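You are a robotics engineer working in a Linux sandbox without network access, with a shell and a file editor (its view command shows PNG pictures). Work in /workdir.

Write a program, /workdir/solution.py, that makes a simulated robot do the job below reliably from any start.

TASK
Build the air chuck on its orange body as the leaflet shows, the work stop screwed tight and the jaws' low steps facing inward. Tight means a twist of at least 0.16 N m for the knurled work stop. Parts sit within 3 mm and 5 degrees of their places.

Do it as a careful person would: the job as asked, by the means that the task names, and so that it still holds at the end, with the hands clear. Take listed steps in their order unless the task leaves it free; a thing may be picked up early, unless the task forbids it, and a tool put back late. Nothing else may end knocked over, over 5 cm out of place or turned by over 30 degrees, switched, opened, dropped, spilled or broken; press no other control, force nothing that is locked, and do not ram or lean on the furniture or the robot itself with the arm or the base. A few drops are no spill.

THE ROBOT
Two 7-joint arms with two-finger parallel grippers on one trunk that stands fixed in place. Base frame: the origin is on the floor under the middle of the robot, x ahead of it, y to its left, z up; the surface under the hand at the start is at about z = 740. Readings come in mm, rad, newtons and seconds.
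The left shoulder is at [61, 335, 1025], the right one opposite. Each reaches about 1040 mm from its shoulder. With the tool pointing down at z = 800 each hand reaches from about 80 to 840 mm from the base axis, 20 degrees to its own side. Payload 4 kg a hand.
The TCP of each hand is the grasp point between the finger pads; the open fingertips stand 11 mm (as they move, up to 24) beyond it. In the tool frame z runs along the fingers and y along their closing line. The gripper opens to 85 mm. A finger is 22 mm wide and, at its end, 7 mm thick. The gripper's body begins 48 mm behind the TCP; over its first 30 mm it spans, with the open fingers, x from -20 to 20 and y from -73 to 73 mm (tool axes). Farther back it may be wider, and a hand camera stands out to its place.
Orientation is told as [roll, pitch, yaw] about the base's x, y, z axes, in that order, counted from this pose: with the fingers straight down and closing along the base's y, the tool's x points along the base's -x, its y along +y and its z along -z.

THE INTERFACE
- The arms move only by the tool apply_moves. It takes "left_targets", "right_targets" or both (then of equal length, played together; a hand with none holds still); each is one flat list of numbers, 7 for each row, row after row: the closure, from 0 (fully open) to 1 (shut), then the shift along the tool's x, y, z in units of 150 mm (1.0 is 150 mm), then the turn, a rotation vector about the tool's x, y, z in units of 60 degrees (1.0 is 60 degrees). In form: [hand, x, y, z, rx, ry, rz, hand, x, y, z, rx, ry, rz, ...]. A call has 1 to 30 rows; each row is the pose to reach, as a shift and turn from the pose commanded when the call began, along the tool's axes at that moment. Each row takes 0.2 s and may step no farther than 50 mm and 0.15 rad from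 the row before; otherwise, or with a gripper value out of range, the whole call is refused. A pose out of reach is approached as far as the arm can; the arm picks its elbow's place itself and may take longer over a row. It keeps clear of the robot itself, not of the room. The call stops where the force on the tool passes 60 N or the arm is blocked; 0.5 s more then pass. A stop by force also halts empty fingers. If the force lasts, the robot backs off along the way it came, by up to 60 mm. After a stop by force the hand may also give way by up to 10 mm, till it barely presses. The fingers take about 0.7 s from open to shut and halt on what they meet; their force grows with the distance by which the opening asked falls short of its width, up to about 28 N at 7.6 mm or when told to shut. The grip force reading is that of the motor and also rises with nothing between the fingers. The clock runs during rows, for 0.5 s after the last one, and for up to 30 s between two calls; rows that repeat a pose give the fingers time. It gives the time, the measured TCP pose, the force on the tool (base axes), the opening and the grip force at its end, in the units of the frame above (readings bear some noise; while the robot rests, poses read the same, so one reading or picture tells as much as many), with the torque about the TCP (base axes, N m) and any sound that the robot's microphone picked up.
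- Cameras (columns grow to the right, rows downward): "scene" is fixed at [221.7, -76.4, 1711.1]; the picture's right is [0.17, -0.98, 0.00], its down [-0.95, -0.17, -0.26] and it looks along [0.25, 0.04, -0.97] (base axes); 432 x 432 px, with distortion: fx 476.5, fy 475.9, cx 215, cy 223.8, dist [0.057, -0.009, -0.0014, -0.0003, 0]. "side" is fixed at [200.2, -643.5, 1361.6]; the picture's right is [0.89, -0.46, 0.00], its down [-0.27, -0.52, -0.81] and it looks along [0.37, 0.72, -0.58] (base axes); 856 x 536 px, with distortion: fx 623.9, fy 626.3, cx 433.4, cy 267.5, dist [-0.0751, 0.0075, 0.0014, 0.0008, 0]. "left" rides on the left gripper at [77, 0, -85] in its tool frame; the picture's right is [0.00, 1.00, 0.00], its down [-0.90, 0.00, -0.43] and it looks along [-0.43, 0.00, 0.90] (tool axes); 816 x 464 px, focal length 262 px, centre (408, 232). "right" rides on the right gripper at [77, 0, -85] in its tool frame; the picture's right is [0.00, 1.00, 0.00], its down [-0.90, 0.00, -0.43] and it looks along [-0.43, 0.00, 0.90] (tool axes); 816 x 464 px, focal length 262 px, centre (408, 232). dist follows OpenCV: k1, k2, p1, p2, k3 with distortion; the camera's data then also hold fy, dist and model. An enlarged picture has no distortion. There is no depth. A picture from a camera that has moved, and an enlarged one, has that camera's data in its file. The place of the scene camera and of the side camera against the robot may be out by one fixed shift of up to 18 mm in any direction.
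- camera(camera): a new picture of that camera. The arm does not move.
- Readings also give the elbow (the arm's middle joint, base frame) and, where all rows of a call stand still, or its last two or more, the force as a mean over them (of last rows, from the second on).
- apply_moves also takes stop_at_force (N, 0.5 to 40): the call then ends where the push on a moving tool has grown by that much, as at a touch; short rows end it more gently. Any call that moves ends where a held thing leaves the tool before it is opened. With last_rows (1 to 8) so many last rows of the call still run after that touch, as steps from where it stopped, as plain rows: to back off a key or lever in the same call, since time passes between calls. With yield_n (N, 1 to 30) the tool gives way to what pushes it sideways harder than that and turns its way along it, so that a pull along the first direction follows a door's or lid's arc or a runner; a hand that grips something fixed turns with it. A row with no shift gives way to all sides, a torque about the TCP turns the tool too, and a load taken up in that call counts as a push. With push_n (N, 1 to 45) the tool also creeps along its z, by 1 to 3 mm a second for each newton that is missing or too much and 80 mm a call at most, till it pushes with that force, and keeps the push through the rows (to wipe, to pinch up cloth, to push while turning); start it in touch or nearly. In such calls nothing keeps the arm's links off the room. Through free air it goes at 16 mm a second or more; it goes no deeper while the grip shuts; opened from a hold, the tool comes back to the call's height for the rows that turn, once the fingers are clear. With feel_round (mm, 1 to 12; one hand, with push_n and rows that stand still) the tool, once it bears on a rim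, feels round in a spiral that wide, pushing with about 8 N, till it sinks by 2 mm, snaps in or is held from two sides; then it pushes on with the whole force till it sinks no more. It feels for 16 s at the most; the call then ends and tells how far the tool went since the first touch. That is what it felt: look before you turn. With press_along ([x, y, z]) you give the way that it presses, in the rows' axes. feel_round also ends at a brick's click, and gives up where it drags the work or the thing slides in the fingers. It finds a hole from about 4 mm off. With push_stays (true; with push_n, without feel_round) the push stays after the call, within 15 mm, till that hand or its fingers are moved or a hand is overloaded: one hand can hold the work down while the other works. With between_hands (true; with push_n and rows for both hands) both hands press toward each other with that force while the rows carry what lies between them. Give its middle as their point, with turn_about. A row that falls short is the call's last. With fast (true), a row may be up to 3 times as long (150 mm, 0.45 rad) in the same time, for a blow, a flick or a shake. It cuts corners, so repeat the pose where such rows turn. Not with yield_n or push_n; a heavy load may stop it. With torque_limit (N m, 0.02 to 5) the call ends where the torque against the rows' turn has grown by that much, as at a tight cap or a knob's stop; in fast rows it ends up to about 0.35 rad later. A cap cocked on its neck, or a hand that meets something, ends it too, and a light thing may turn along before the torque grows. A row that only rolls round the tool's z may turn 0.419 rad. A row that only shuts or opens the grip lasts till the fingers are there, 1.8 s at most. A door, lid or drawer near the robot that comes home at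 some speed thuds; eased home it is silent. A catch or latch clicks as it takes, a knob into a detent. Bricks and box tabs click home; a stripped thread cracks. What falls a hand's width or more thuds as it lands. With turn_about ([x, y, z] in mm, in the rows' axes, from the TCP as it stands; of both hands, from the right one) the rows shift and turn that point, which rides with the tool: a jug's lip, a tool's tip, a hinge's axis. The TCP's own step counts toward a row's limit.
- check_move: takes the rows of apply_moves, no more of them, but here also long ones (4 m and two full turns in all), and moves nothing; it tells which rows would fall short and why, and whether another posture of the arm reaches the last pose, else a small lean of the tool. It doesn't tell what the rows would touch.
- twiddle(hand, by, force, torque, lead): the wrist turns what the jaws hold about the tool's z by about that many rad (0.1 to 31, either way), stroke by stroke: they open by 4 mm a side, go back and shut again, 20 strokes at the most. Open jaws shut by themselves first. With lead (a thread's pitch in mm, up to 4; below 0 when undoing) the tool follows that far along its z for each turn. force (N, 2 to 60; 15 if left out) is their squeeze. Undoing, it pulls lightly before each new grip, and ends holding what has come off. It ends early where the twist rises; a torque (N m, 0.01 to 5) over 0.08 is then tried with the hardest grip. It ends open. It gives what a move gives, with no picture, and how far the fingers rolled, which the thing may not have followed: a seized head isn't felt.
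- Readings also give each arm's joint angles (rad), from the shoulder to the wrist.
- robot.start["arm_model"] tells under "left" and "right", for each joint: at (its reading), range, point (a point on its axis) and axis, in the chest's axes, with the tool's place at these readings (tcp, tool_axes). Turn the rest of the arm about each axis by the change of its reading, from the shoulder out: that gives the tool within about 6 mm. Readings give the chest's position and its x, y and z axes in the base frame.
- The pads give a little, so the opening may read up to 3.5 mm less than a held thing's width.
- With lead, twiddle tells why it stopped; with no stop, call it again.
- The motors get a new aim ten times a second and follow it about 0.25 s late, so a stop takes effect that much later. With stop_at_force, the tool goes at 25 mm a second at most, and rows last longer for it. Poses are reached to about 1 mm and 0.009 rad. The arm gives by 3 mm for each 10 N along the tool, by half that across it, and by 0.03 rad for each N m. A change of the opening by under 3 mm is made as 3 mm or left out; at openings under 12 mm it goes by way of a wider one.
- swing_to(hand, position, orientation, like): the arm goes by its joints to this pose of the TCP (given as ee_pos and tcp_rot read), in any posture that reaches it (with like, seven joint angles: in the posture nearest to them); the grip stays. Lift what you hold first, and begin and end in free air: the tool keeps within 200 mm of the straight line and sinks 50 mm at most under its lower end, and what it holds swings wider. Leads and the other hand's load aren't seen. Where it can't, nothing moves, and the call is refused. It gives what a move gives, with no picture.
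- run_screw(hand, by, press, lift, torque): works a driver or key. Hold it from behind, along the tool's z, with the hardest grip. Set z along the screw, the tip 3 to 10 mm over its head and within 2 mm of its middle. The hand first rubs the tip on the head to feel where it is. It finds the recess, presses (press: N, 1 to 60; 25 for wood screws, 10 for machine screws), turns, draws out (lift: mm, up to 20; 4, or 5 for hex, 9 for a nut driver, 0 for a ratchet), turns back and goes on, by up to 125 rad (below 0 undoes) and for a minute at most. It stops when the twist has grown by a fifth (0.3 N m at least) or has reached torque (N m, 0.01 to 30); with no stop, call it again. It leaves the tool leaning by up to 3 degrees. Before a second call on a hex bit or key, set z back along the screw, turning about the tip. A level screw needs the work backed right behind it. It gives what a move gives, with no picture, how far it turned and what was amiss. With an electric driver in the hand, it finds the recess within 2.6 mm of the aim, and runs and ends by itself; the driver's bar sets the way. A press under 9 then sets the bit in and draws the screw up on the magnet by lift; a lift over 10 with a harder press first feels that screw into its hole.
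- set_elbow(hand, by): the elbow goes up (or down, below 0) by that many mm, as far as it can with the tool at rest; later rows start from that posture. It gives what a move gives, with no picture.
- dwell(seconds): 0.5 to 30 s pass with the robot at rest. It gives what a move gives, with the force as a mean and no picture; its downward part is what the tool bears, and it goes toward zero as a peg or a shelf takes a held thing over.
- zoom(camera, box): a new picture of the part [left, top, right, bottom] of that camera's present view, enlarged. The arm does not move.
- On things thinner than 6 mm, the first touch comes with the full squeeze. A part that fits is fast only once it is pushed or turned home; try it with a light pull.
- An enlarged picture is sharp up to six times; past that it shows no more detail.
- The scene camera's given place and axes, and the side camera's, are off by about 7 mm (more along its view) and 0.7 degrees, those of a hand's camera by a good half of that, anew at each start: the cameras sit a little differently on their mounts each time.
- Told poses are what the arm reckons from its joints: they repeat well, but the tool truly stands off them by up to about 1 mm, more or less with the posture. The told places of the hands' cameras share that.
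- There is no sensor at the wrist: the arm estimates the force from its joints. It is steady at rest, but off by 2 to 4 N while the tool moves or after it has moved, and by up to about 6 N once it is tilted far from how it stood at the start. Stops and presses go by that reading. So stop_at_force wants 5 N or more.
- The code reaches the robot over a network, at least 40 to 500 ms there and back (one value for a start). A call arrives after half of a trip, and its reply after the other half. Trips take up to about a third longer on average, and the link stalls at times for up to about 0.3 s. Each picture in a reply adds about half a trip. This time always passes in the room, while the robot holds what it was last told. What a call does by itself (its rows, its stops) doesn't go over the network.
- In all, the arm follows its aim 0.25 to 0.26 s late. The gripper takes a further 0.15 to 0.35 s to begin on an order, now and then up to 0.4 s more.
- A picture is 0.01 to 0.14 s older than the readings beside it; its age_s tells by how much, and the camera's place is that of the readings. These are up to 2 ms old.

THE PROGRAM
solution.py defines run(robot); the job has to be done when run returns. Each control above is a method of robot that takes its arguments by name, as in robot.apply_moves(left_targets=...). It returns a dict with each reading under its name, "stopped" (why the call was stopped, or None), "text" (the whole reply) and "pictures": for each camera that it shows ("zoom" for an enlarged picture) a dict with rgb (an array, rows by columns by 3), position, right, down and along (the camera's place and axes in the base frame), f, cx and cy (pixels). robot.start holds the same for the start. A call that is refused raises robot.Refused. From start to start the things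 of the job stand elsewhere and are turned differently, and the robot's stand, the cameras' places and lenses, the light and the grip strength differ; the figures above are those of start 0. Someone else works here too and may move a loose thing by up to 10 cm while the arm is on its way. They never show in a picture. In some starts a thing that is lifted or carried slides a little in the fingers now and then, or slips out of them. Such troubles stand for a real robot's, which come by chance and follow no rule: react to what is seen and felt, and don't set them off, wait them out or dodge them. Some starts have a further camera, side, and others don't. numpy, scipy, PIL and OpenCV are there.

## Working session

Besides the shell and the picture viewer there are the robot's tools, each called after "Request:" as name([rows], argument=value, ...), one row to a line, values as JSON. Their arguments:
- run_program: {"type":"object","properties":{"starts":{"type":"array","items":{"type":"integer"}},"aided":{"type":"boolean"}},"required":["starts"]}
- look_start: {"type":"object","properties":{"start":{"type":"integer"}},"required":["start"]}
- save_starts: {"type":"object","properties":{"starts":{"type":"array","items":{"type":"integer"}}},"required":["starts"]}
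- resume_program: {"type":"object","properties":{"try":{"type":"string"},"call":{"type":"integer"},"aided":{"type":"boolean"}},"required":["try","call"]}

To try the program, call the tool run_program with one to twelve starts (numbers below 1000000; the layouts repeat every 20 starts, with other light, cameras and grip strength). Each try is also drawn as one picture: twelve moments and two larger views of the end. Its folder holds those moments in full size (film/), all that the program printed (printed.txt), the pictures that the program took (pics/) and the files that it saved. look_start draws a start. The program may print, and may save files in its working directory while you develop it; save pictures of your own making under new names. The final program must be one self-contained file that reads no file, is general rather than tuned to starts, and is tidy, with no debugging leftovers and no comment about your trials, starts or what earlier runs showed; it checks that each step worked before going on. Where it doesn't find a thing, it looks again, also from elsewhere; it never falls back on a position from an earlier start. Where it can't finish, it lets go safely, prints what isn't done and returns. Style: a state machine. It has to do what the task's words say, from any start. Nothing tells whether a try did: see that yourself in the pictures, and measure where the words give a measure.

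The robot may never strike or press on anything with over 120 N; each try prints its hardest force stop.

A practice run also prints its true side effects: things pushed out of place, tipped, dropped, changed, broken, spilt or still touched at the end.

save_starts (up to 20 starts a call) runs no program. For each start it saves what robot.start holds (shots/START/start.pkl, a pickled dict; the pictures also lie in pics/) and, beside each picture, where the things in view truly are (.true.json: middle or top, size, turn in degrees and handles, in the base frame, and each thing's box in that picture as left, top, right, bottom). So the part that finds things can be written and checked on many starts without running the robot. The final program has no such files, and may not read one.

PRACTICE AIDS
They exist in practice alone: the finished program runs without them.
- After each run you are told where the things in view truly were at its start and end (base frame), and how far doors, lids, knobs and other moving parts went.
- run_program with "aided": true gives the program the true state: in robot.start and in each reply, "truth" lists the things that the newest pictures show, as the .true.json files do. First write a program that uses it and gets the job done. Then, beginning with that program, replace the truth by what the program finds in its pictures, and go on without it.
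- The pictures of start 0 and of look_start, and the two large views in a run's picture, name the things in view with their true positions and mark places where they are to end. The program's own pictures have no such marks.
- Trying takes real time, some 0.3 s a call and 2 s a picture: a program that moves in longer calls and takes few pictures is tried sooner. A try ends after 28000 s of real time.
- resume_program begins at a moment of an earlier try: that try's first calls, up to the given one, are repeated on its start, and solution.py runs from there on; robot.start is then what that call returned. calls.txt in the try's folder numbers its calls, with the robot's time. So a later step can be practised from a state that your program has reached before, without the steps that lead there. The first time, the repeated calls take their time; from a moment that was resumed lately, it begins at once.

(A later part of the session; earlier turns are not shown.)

```bash
cd /workdir && cat src/d_arm.py src/e_plan.py
```

```text
# -------------------------------------------------------------------------------------- arms

class Fault(Exception):
    """A step did not work."""


DOWN = np.diag([-1.0, 1, -1, 1])        # turns an upright pose into a tool that points down
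OPEN, SHUT = 85.0, 0.0


def pointing_down(x, y, z, yaw=0.0):
    return upright(x, y, z, yaw) @ DOWN


def slant_of(tool):
    return tilt_of(tool @ DOWN)


def backed(tool, by):
    return tool @ pose((0, 0, -by))


def told_pose(picture):
    result = pose(picture["position"])
    result[:3, :3] = Rotation.from_matrix(np.c_[picture["right"], picture["down"], picture["along"]]).as_matrix()
    return result


class Arm:
    """One arm with its gripper and its camera."""
    WRIST = (0, 0, -310)                # the wrist's middle in the tool frame
    NEAREST, FARTHEST = 265, 716        # its distance from the shoulder
    POSTURE = (-0.2, 0.2, 0.0, 1.6, 0.0, 1.35, 2.2)     # joint angles with the elbow up and the wrist bent forward

    def __init__(self, robot, name):
        self.robot, self.name, start = robot, name, robot.start
        self.side = 1 if name == "left" else -1
        self.shoulder = np.add(start["chest position"], start["arm_model"][name]["point"][1])
        self.asked = OPEN
        self.read(start)
        self.lens = start["pictures"][name]
        self.told_mount = inverse(self.tool) @ told_pose(self.lens)
        self.mount = self.told_mount

    def read(self, reply):
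        self.stopped, self.opening = reply["stopped"], reply[self.name + "_grip_width"]
        self.tool = pose(reply[self.name + "_ee_pos"])
        self.tool[:3, :3] = Rotation.from_euler("xyz", reply[self.name + "_tcp_rot"]).as_matrix() @ DOWN[:3, :3]
        self.commanded, self.at_limit = self.tool.copy(), "out of reach" in reply["text"]
        swivel, *_, bend, roll = reply[self.name + "_joint angles"]
        averted = abs(swivel + self.side * self.bearing(self.tool)) > QUARTER
        self.flipped = averted or bend < 0      # a shoulder or wrist that faces backward soon meets its stops
        rough = self.bearing(self.tool) + self.side * (2.65 - roll) / 0.87
        self.yaw = rough + wrap(yaw_of(self.tool @ DOWN) - rough)       # counts the wrist's full turns

    @property
    def position(self):
        return self.tool[:3, 3]

    # reach

    def bearing(self, tool):
        x, y, _ = apply(tool, self.WRIST) - self.shoulder
        return np.arctan2(y, x)

    def stretch(self, tool):
        return norm(apply(tool, self.WRIST) - self.shoulder)

    def twist(self, tool):
        """How far the wrist is wound from where the camera faces the shoulder: 0 to a full turn."""
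        return (self.side * (yaw_of(tool @ DOWN) - self.bearing(tool)) + 0.1) % TAU - 0.1

    def wound(self, point, twist):
        """The tool pointing down at a point with that twist of the wrist."""
        return pointing_down(*point, self.bearing(pointing_down(*point)) + self.side * twist)

    def reaches(self, tool):
        return self.NEAREST <= self.stretch(tool) <= self.FARTHEST

    def strain(self, tool):
        """What speaks against a pose: full stretch, a slant (most of all in the arm's plane), the wrist's stops."""
        slant, twist = slant_of(tool), self.twist(tool)
        along = (spin(-self.bearing(tool)) @ tool)[0, 2]
        return (max(0, self.stretch(tool) - 680) / 20 + 4 * slant + 6 * along ** 2
                + 8 * max(0, 0.25 + slant - twist, twist - 5.9 + slant))

    def leaning(self, tool):
        """The pose, leaned about the TCP as far as it takes to bring the wrist within reach, up to a limit."""
        axis = unit(np.cross(tool[:3, 3] - self.shoulder, (0, 0, 1)))
        way = 1 if self.stretch(tool) > self.FARTHEST else -1
        for angle in np.arange(0, 0.5, 0.005):
            leaned = turned(tool, way * angle * axis, tool[:3, 3])
            if self.reaches(leaned):
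                break
        return leaned

    # motion

    def path(self, *targets, step=35.0, turn=0.12):
        """Poses along straight lines through the targets, turning the way that the wrist can go."""
        def coordinates(tool, yaw):
            return np.r_[tool[:3, 3], lean_of(tool @ DOWN), yaw + wrap(yaw_of(tool @ DOWN) - yaw)]

        way = [coordinates(self.commanded, self.yaw)]
        for target in targets:
            end = coordinates(target, way[-1][6])
            twist = self.side * (end[6] - self.bearing(target))
            if not -0.25 < twist < TAU - 0.05 and abs(end[6] - way[-1][6]) > 0.05:
                end[6] += self.side * (self.twist(target) - twist)
            change = end - way[-1]
            count = int(np.ceil(max(norm(change[:3]) / step, norm(change[3:]) / turn, 1)))
            way += list(np.linspace(way[-1], end, count + 1)[1:])
        return [pose(at[:3], at[3:6]) @ pointing_down(0, 0, 0, at[6]) for at in way[1:]]

    def rows(self, poses):
        steps = [inverse(self.commanded) @ target for target in poses]
        rows = [(1 - self.asked / OPEN, *step[:3, 3] / 150, *turn_of(step) / (np.pi / 3)) for step in steps]
        return {self.name + "_targets": np.ravel(rows).tolist()}

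    def can_pass(self, *targets):
        """Asks the robot whether its joints allow a way through the targets."""
        try:
            reply = self.robot.check_move(**self.rows(self.path(*targets, step=400, turn=0.8)))
        except self.robot.Refused:
            return False
        return "fall short" not in reply["text"]

    def send(self, poses, **options):
        """Moves through the poses in one call.  True if nothing stopped the arm on its way."""
        self.read(self.robot.apply_moves(**self.rows(poses), **options))
        arrived = not self.stopped and not self.at_limit and close(self.tool, poses[-1], 8, 0.05)
        if arrived:
            self.commanded = between(poses[-1], self.tool, 0.25)
        return arrived

    def follow(self, poses, **options):
        for first in range(0, len(poses), 20):
            stage = poses[first:first + 20]
            if not self.send(stage + 2 * stage[-1:], **options):
                raise Fault(f"the {self.name} arm stopped short: {self.stopped or 'out of reach'}")

    def go(self, target, step=35.0, **options):
        self.follow(self.path(target, step=step), **options)

    def rise_to(self, z):
        if self.position[2] < z - 2:
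            way = self.path(raised(self.commanded, z - self.commanded[2, 3]), step=20)
            self.follow([self.leaning(tool) for tool in way])

    def straighten(self):
        """Eases the wrist: the tool rises a little while it turns to point down."""
        target = self.leaning(pointing_down(*self.position + (0, 0, 30), self.yaw))
        self.send(self.path(target, step=5), stop_at_force=15)

    def swing(self, target):
        """Goes by the joints to a pose, in the usual posture.  Where there is no way, the arm stays as it is."""
        angles = Rotation.from_matrix((target @ DOWN)[:3, :3]).as_euler("xyz")
        with suppress(self.robot.Refused):
            self.read(self.robot.swing_to(hand=self.name, position=target[:3, 3].tolist(),
                                          orientation=angles.tolist(), like=list(self.POSTURE)))

    def set_fingers(self, opening):
        self.asked = float(np.clip(opening, SHUT, OPEN))
        self.send([self.commanded])

    def twiddle(self, by, **options):
        self.read(self.robot.twiddle(hand=self.name, by=by, force=20, **options))
        self.asked = self.opening

    # sight

    def view(self, picture, known=()):
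        self.tool[:3, :3] = told_pose(picture)[:3, :3] @ self.told_mount[:3, :3].T
        return View(picture, self.tool @ self.mount, [Fit(gripper(self.opening), self.tool.copy())], known)

    def look(self):
        return self.view(self.robot.camera(camera=self.name)["pictures"][self.name])

    def zoom(self, point, radius, known=()):
        """An enlarged view of what lies within that radius of a point."""
        whole = View(self.lens, self.tool @ self.mount)
        half = whole.size / 2 * np.clip(2 * radius * whole.scale(point) / whole.size[1], 1 / 6, 1)
        middle = np.clip(whole.project(point), half, whole.size - half)
        box = [int(round(edge)) for edge in (*(middle - half), *(middle + half))]
        return self.view(self.robot.zoom(camera=self.name, box=box)["pictures"]["zoom"], known)

    def calibrate(self, least):
        """Finds where the camera truly sits from the look of the open fingers.  Their long, close edges
        also suit poses that are a little off, so the neighbours of the best fit are tried as well."""
        pads, spread = finger_pads(self.opening - 0.2), (0.005, 0.005, 0.005, 10, 10, 10)
        view = self.zoom(apply(self.tool, pads.middle), 42)
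        view.screens = []
        sight = unit(apply(self.tool, pads.middle) - view.eye)
        guesses = [shifted(self.tool, depth * sight) for depth in np.arange(-16, 17, 2)]
        fit = view.search(pads, guesses, 14, spread, keep=6)[0]
        for _ in range(2):
            ways = product((*self.tool[:3, :3].T, sight), (0, -1.5, 1.5, -3.5, 3.5, -6, 6))
            fit = max((view.refine(pads, shifted(fit.pose, by * way), spread, slack=2) for way, by in ways),
                      key=lambda fit: fit.score)
        if fit.score < least:
            raise Fault(f"the {self.name} camera does not show the fingers clearly")
        self.mount = shifted(self.mount, pads.middle - apply(inverse(self.tool) @ fit.pose, pads.middle))


# ---------------------------------------------------------------------------------- planning

@dataclass
class Kind:
    """A kind of part and how it is put in."""
    shape: Shape
    width: float        # between the pads
    tips: float         # fingertips above the part's foot
    grips: int          # ways round in which the fingers take it
    seats: list         # in the body's frame
    lead: float         # how far above its seat the part meets the chuck
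    hover: float        # how far above its seat it waits for the last look


def jaw_seats(radius, height):
    return [spin(k * TAU / 3) @ pose((radius, 0, height)) for k in range(3)]


KINDS = [Kind(PISTON, 20, 19.5, 12, [upright(0, 0, 30)], 47.3, 62),
         Kind(MASTER_JAW, 14, 18.5, 2, jaw_seats(JAW_CIRCLE, 30), 16, 32),
         Kind(COVER, 33.8, 15.5, 6, [upright(0, 0, 46)], 21, 46),
         Kind(WORK_STOP, 32, 3.5, 12, [upright(0, 0, 70)], 7.3, 22),
         Kind(TOP_JAW, 18, 9, 2, jaw_seats(JAW_CIRCLE + 3, 60), 8, 36)]


class Bench:
    """What is known of the table and the things on it."""

    def __init__(self):
        self.table = 740.0
        self.body = None
        self.loose = []
        self.refuted = []           # fits that a closer look did not bear out
        self.failed = []            # (arm, grasp) of the moves that came to nothing
        self.seated = {}            # (index of the kind, index of the seat): fit
        self.plain = np.zeros((len(TableMap.XS), len(TableMap.YS)), bool)       # seen to hold nothing unknown

    @property
    def step(self):
        """The index of the first kind that still has a free seat."""
        return next((step for step in range(len(KINDS)) if self.free_seats(step)), None)

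    @property
    def kind(self):
        return KINDS[self.step]

    def free_seats(self, step):
        return [seat for seat in range(len(KINDS[step].seats)) if (step, seat) not in self.seated]

    def chuck(self):
        return [self.body, *self.seated.values()] if self.body else []

    def things(self, but=None):
        return [thing for thing in self.chuck() + self.loose if thing is not but]

    def missing(self):
        """The shapes of which fewer are known than the chuck still needs."""
        return [kind.shape for step, kind in enumerate(KINDS)
                if sum(part.shape is kind.shape for part in self.loose) < len(self.free_seats(step))]

    def taken(self, part):
        """Whether a loose part is already known in its place."""
        return any(norm(other.middle - part.middle) <= 14 for other in self.loose)

    def note(self, part):
        self.loose = [other for other in self.loose if norm(other.middle - part.middle) > 14] + [part]

    def forget(self, point, radius):
        self.loose = [part for part in self.loose if norm((part.middle - point)[:2]) > radius]

    def standing(self, part):
        return tilt_of(part.pose) < 0.05 and part.pose[2, 3] < self.table + 5

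    def plausible(self, part):
        """Whether a fit is good enough to be a loose part.  It needs to be better for a fallen part
        far from the chuck, and where one like it has been refuted."""
        def like(others, distance):
            return any(other.shape is part.shape and norm(other.middle - part.middle) < distance for other in others)

        doubt = 0 if self.standing(part) else norm(part.middle - self.body.middle) / 2500
        least = max(SEEN + doubt, SURE * like(self.refuted, 25))
        return part.score > least and not like(self.seated.values(), 8)

    def on_chuck(self, part):
        return np.linalg.norm((part.points - self.body.middle)[:, :2], axis=1).min() < BODY.solids[1].hx

    def room(self, points, but=None):
        """How near the points come to any thing."""
        return min(thing.distance(points) for thing in self.things(but))

    def clearance(self, part):
        """How far a part is from the table and the chuck; negative where it sinks into them."""
        return min(part.points[:, 2].min() - self.table, *[thing.distance(part.points) for thing in self.chuck()])

    def bears(self, part):
        return abs(self.clearance(part)) < 4

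    def settled(self, part, eye):
        """The part's pose, moved along the line of sight till it rests on something."""
        for _ in range(12):
            gap = self.clearance(part)
            if -2 < gap < 0.3:
                break
            part = Fit(part.shape, shifted(part.pose, (gap + 1) * unit(part.middle - eye)))
        return part.pose

    def props(self, spot, size):
        """Whether something is near enough for a part at that spot to lean on it."""
        return any(norm((thing.middle - spot)[:2]) < thing.shape.radius + size for thing in self.things())

    def skyline(self, points):
        """How high anything may stand under each of the points."""
        heights = np.full(len(points), self.table + 40)
        for thing in self.things():
            over = np.linalg.norm(points[:, :2] - thing.middle[:2], axis=1) < thing.shape.radius + 12
            heights[over] = np.maximum(heights[over], thing.points[:, 2].max())
        return heights


@dataclass
class Move:
    """Taking one part with one hand, to a seat or (seat None) to a spot on the table."""
    arm: Arm
    part: Fit
    grip: np.ndarray            # the tool in the part's frame
    width: float                # between the pads
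    margin: float               # room for each finger
    cost: float
    goal: np.ndarray = None
    seat: int = None
    exact: bool = True          # the pads lie on two faces, so the part keeps its attitude
    tries: int = 0

    @property
    def grasp(self):
        return self.part.pose @ self.grip

    @property
    def held(self):
        return Fit(self.part.shape, self.arm.tool @ inverse(self.grip))

    def holds(self):
        fits = -5 < self.arm.opening - self.width < 2.5 if self.exact else self.arm.opening > 3
        return self.arm.asked == SHUT and fits

    def attitude(self, quarters):
        """The part tipped from upright by so many quarter turns about the closing line, which lies level."""
        return pitch(-quarters * QUARTER) @ spin(-np.arctan2(-self.grip[0, 1], self.grip[1, 1]))

    def above_goal(self, height):
        """The tool's pose with the part that high above its goal: along a seat's axis, or straight up."""
        if self.seat is None:
            return raised(self.goal @ self.grip, height)
        return self.goal @ pose((0, 0, height)) @ self.grip

    def gap(self):
        """How far the held part is above its goal."""
        return self.held.pose[2, 3] - self.goal[2, 3]


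class Planner:
    """Finds and ranks the ways to bring a part nearer to its seat."""
    STEEPEST = 0.95             # slant of the tool

    def __init__(self, bench, arms):
        self.bench, self.arms = bench, arms
        self.unknown, self.inland = TableMap.depth(~bench.plain), TableMap.depth(bench.plain)

    def moves(self, parts):
        """Yields moves straight to a seat first, then those that stand a part up or bring it within reach."""
        yield from sorted((move for part in parts for move in self.seatings(part)), key=lambda move: move.cost)
        for ways in (self.regrips, self.pinches):
            pickups = sorted((found for part in parts for found in ways(part)), key=lambda found: found[0].cost)
            for pickup, attitude in islice(pickups, 60):
                yield from islice(self.set_downs(pickup, attitude), 2)

    def judge(self, arm, tool, width, part, lift=45):
        """The cost of a pose of the hand, infinite if it can't be taken, and the room round the hand."""
        if slant_of(tool) > self.STEEPEST or not (arm.reaches(tool) and arm.reaches(raised(tool, lift))):
            return np.inf, 0
        points = apply(tool, hand_points(round(width)))
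        heights = points[:, 2] - self.bench.table
        room = self.bench.room(points, but=part) if heights.min() > 1.5 else 0
        if room > 1 and slant_of(tool) > 0.1:       # a slanted hand comes and goes along its fingers
            room = min(room, *[self.bench.room(points - by * tool[:3, 2], but=part) for by in (20, 42, 65)])
        overhang = max(0, (self.unknown[TableMap.cells(points)] - 0.4 * heights).max())
        return (0.5 * max(0, 12 - room) + overhang / 3 + arm.strain(tool) if room > 1 else np.inf), room

    def pickups(self, part, grip, width):
        """Yields the hands that can take that grip.  One that has failed at it twice is left out."""
        grasp = part.pose @ grip
        for arm in self.arms:
            cost, room = self.judge(arm, grasp, width, part)
            failures = sum(hand is arm and close(tried, grasp, 15, 0.4) for hand, tried in self.bench.failed)
            if cost < np.inf and failures < 2:
                yield Move(arm, part, grip, width, float(np.clip(room / 2, 2, 6)), cost + 10 * failures)

    @staticmethod
    def carriage(move, goal):
        """The cost of the way from where the part is to its goal."""
        winding = abs(move.arm.twist(goal @ move.grip) - move.arm.twist(move.grasp))
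        return 0.25 * winding + norm((goal - move.part.pose)[:2, 3]) / 300

    def seatings(self, part):
        bench, kind = self.bench, self.bench.kind
        goals = [(seat, bench.body.pose @ kind.seats[seat] @ spin(turn)) for seat in bench.free_seats(bench.step)
                 for turn in np.arange(0, TAU - 0.01, kind.shape.period or TAU / 12)]
        goals = [(seat, goal) for seat, goal in goals if in_seat(part, goal, kind)] or goals
        for turn in np.arange(kind.grips) * TAU / kind.grips:
            grip = pointing_down(0, 0, kind.tips + tip_reach(kind.width), turn)
            for move, (seat, goal) in product(self.pickups(part, grip, kind.width), goals):
                cost, _ = self.judge(move.arm, goal @ grip, kind.width, part, kind.hover + 8)
                if cost < np.inf:
                    yield replace(move, goal=goal, seat=seat, cost=move.cost + cost + self.carriage(move, goal))

    @staticmethod
    def faces(part):
        """Yields the pairs of faces that the pads can take: their middle, their distance and points all over one."""
        level = np.arctan2(part.pose[2, 1], part.pose[2, 0])
        for prism in part.shape.solids:
            if prism.hy is None:
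                sides = [(level + k * TAU / 12, prism.hx, 4) for k in range(12)]
            else:
                sides = [(k * QUARTER, *[(prism.hy, prism.hx), (prism.hx, prism.hy)][k % 2]) for k in range(4)]
            rise = (prism.z1 - prism.z0) / 2
            for turn, half, breadth in sides:
                site = prism.frame @ upright(0, 0, prism.z0 + rise, turn)
                if 6 < half < 30 and abs((part.pose @ site)[2, 1]) < 0.75:
                    face = list(product(np.arange(0.5 - breadth, breadth), [0], np.arange(0.5 - rise, rise)))
                    yield site, 2 * half, apply(site, face)

    def regrips(self, part):
        """Yields pickups by two faces, each with an attitude in which it can set the part down."""
        shape = part.shape
        for (site, width, face), angle in product(self.faces(part), np.arange(-24, 24) * TAU / 48):
            if slant_of(part.pose @ site @ pitch(angle) @ DOWN) > self.STEEPEST:
                continue
            tip, best = tip_reach(width), {}
            for depth, aside in product((10, 6, 3, 1, -1, -3), (0, -3, 3, -7, 7)):
                grip = site @ pitch(angle) @ DOWN @ pose((aside, 0, depth - tip))
                x, _, z = apply(inverse(grip), face).T
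                area = np.sum((abs(x) < 10) & (z < tip - 1))
                hand = apply(grip, hand_points(round(width + 3)))
                if area < 35 or Fit(shape, np.eye(4)).distance(hand) < 0.9:
                    continue
                for move, quarters in product(self.pickups(part, grip, width), range(-2, 3)):
                    slant = abs(angle - quarters * QUARTER)
                    lowest = apply(shape.resting(move.attitude(quarters), np.zeros(3)), hand)[:, 2].min()
                    cost = move.cost + 100 * abs(quarters) + 4 * slant + 600 / area + 6 / max(lowest, 1)
                    key = move.arm, quarters
                    if slant < self.STEEPEST and lowest > 1.5 and (key not in best or cost < best[key].cost):
                        best[key] = replace(move, cost=cost)
            yield from ((move, move.attitude(quarters)) for (_, quarters), move in best.items())

    def pinches(self, part):
        """Yields pickups from above by whatever stands out, for a part that offers no two faces."""
        points = part.points
        for yaw, depth in product(np.arange(24) * TAU / 24, (22, 16, 10)):
            tips = points[:, 2].max() - depth
            upper = points[points[:, 2] > tips]
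            site = upright(*upper.mean(0)[:2], tips, yaw)
            x, y, _ = apply(inverse(site), upper).T
            y = y[abs(x) < 13]
            if len(y) and np.ptp(y) < OPEN - 14:
                grip = inverse(part.pose) @ site @ pointing_down(0, y.min() + np.ptp(y) / 2, tip_reach(np.ptp(y)))
                for move in self.pickups(part, grip, np.ptp(y)):
                    yield replace(move, exact=False, cost=move.cost + move.width - depth), pose(turn=turn_of(part.pose))

    def clear_spots(self, part, arms):
        """The roomiest spots on the table that the arms reach with ease."""
        bench = self.bench
        spots = np.stack(np.meshgrid(TableMap.XS[::6], TableMap.YS[::6], bench.table, indexing="ij"), -1)[:, :, 0]
        gaps = [np.linalg.norm(spots - thing.middle, axis=2) - thing.shape.radius for thing in bench.things(part)]
        gaps = np.min(gaps + [self.inland[::6, ::6]], axis=0) - part.shape.radius
        merit = np.minimum(gaps, 90) + 200 - np.linalg.norm(spots - (part.middle + bench.body.middle) / 2, axis=2) / 8
        for arm in arms:
            merit -= np.maximum(0, abs(np.linalg.norm((spots - arm.shoulder)[..., :2], axis=2) - 490) - 130)
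        return [spot for spot, _ in islice(peaks(merit * (gaps > 8), spots, 0, lambda _: 45), 8)]

    def set_downs(self, move, attitude):
        """The ways to set a held part on the table, the best first for the hand that takes it next."""
        shape, slant, found = move.part.shape, attitude[0, 2] * QUARTER / 2, []
        nearest = min(self.arms, key=lambda arm: norm(arm.shoulder - self.bench.body.middle))
        taker = nearest if tilt_of(attitude) < 0.01 else move.arm
        for spot, yaw in product(self.clear_spots(move.part, (move.arm, taker)), np.arange(16) * TAU / 16):
            goal = shape.resting(spin(yaw) @ attitude, spot)
            cost, _ = self.judge(move.arm, goal @ move.grip, move.width, move.part)
            if cost < np.inf and not close(shape.aligned(goal, move.part.pose), move.part.pose, 30, 0.15):
                retake = upright(*spot[:2], spot[2] + 20, yaw) @ pitch(slant) @ backed(DOWN, tip_reach(move.width))
                later = min(self.judge(taker, retake @ spin(turn), move.width, move.part)[0] for turn in (0, np.pi))
                cost += min(later, 60) + self.carriage(move, goal)
                found.append(replace(move, goal=goal, seat=None, cost=cost))
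        return sorted(found, key=lambda move: move.cost)


def in_seat(part, goal, kind):
    """Whether a part stands in that seat, or straight above it on what leads into it."""
    miss = inverse(goal) @ kind.shape.aligned(part.pose, goal)
    return norm(miss[:2, 3]) < 2.5 and miss[2, 3] < kind.lead + 2 and tilt_of(miss) < 0.07 and abs(yaw_of(miss)) < 0.07
```

```bash
cd /workdir && cp solution.py tmp/final2.py && md5sum solution.py && grep -n "open(\|pickle\|trace\|truth\|import " solution.py; python3 -m pyflakes solution.py 2>/dev/null
```

```text
c58b9dc30310774a2d3786c9742437d9  solution.py
8:from contextlib import suppress
9:from dataclasses import dataclass, replace
10:from functools import cached_property, lru_cache
11:from itertools import chain, islice, product
13:import cv2
14:import numpy as np
15:from scipy.ndimage import maximum_filter
16:from scipy.spatial.transform import Rotation
```

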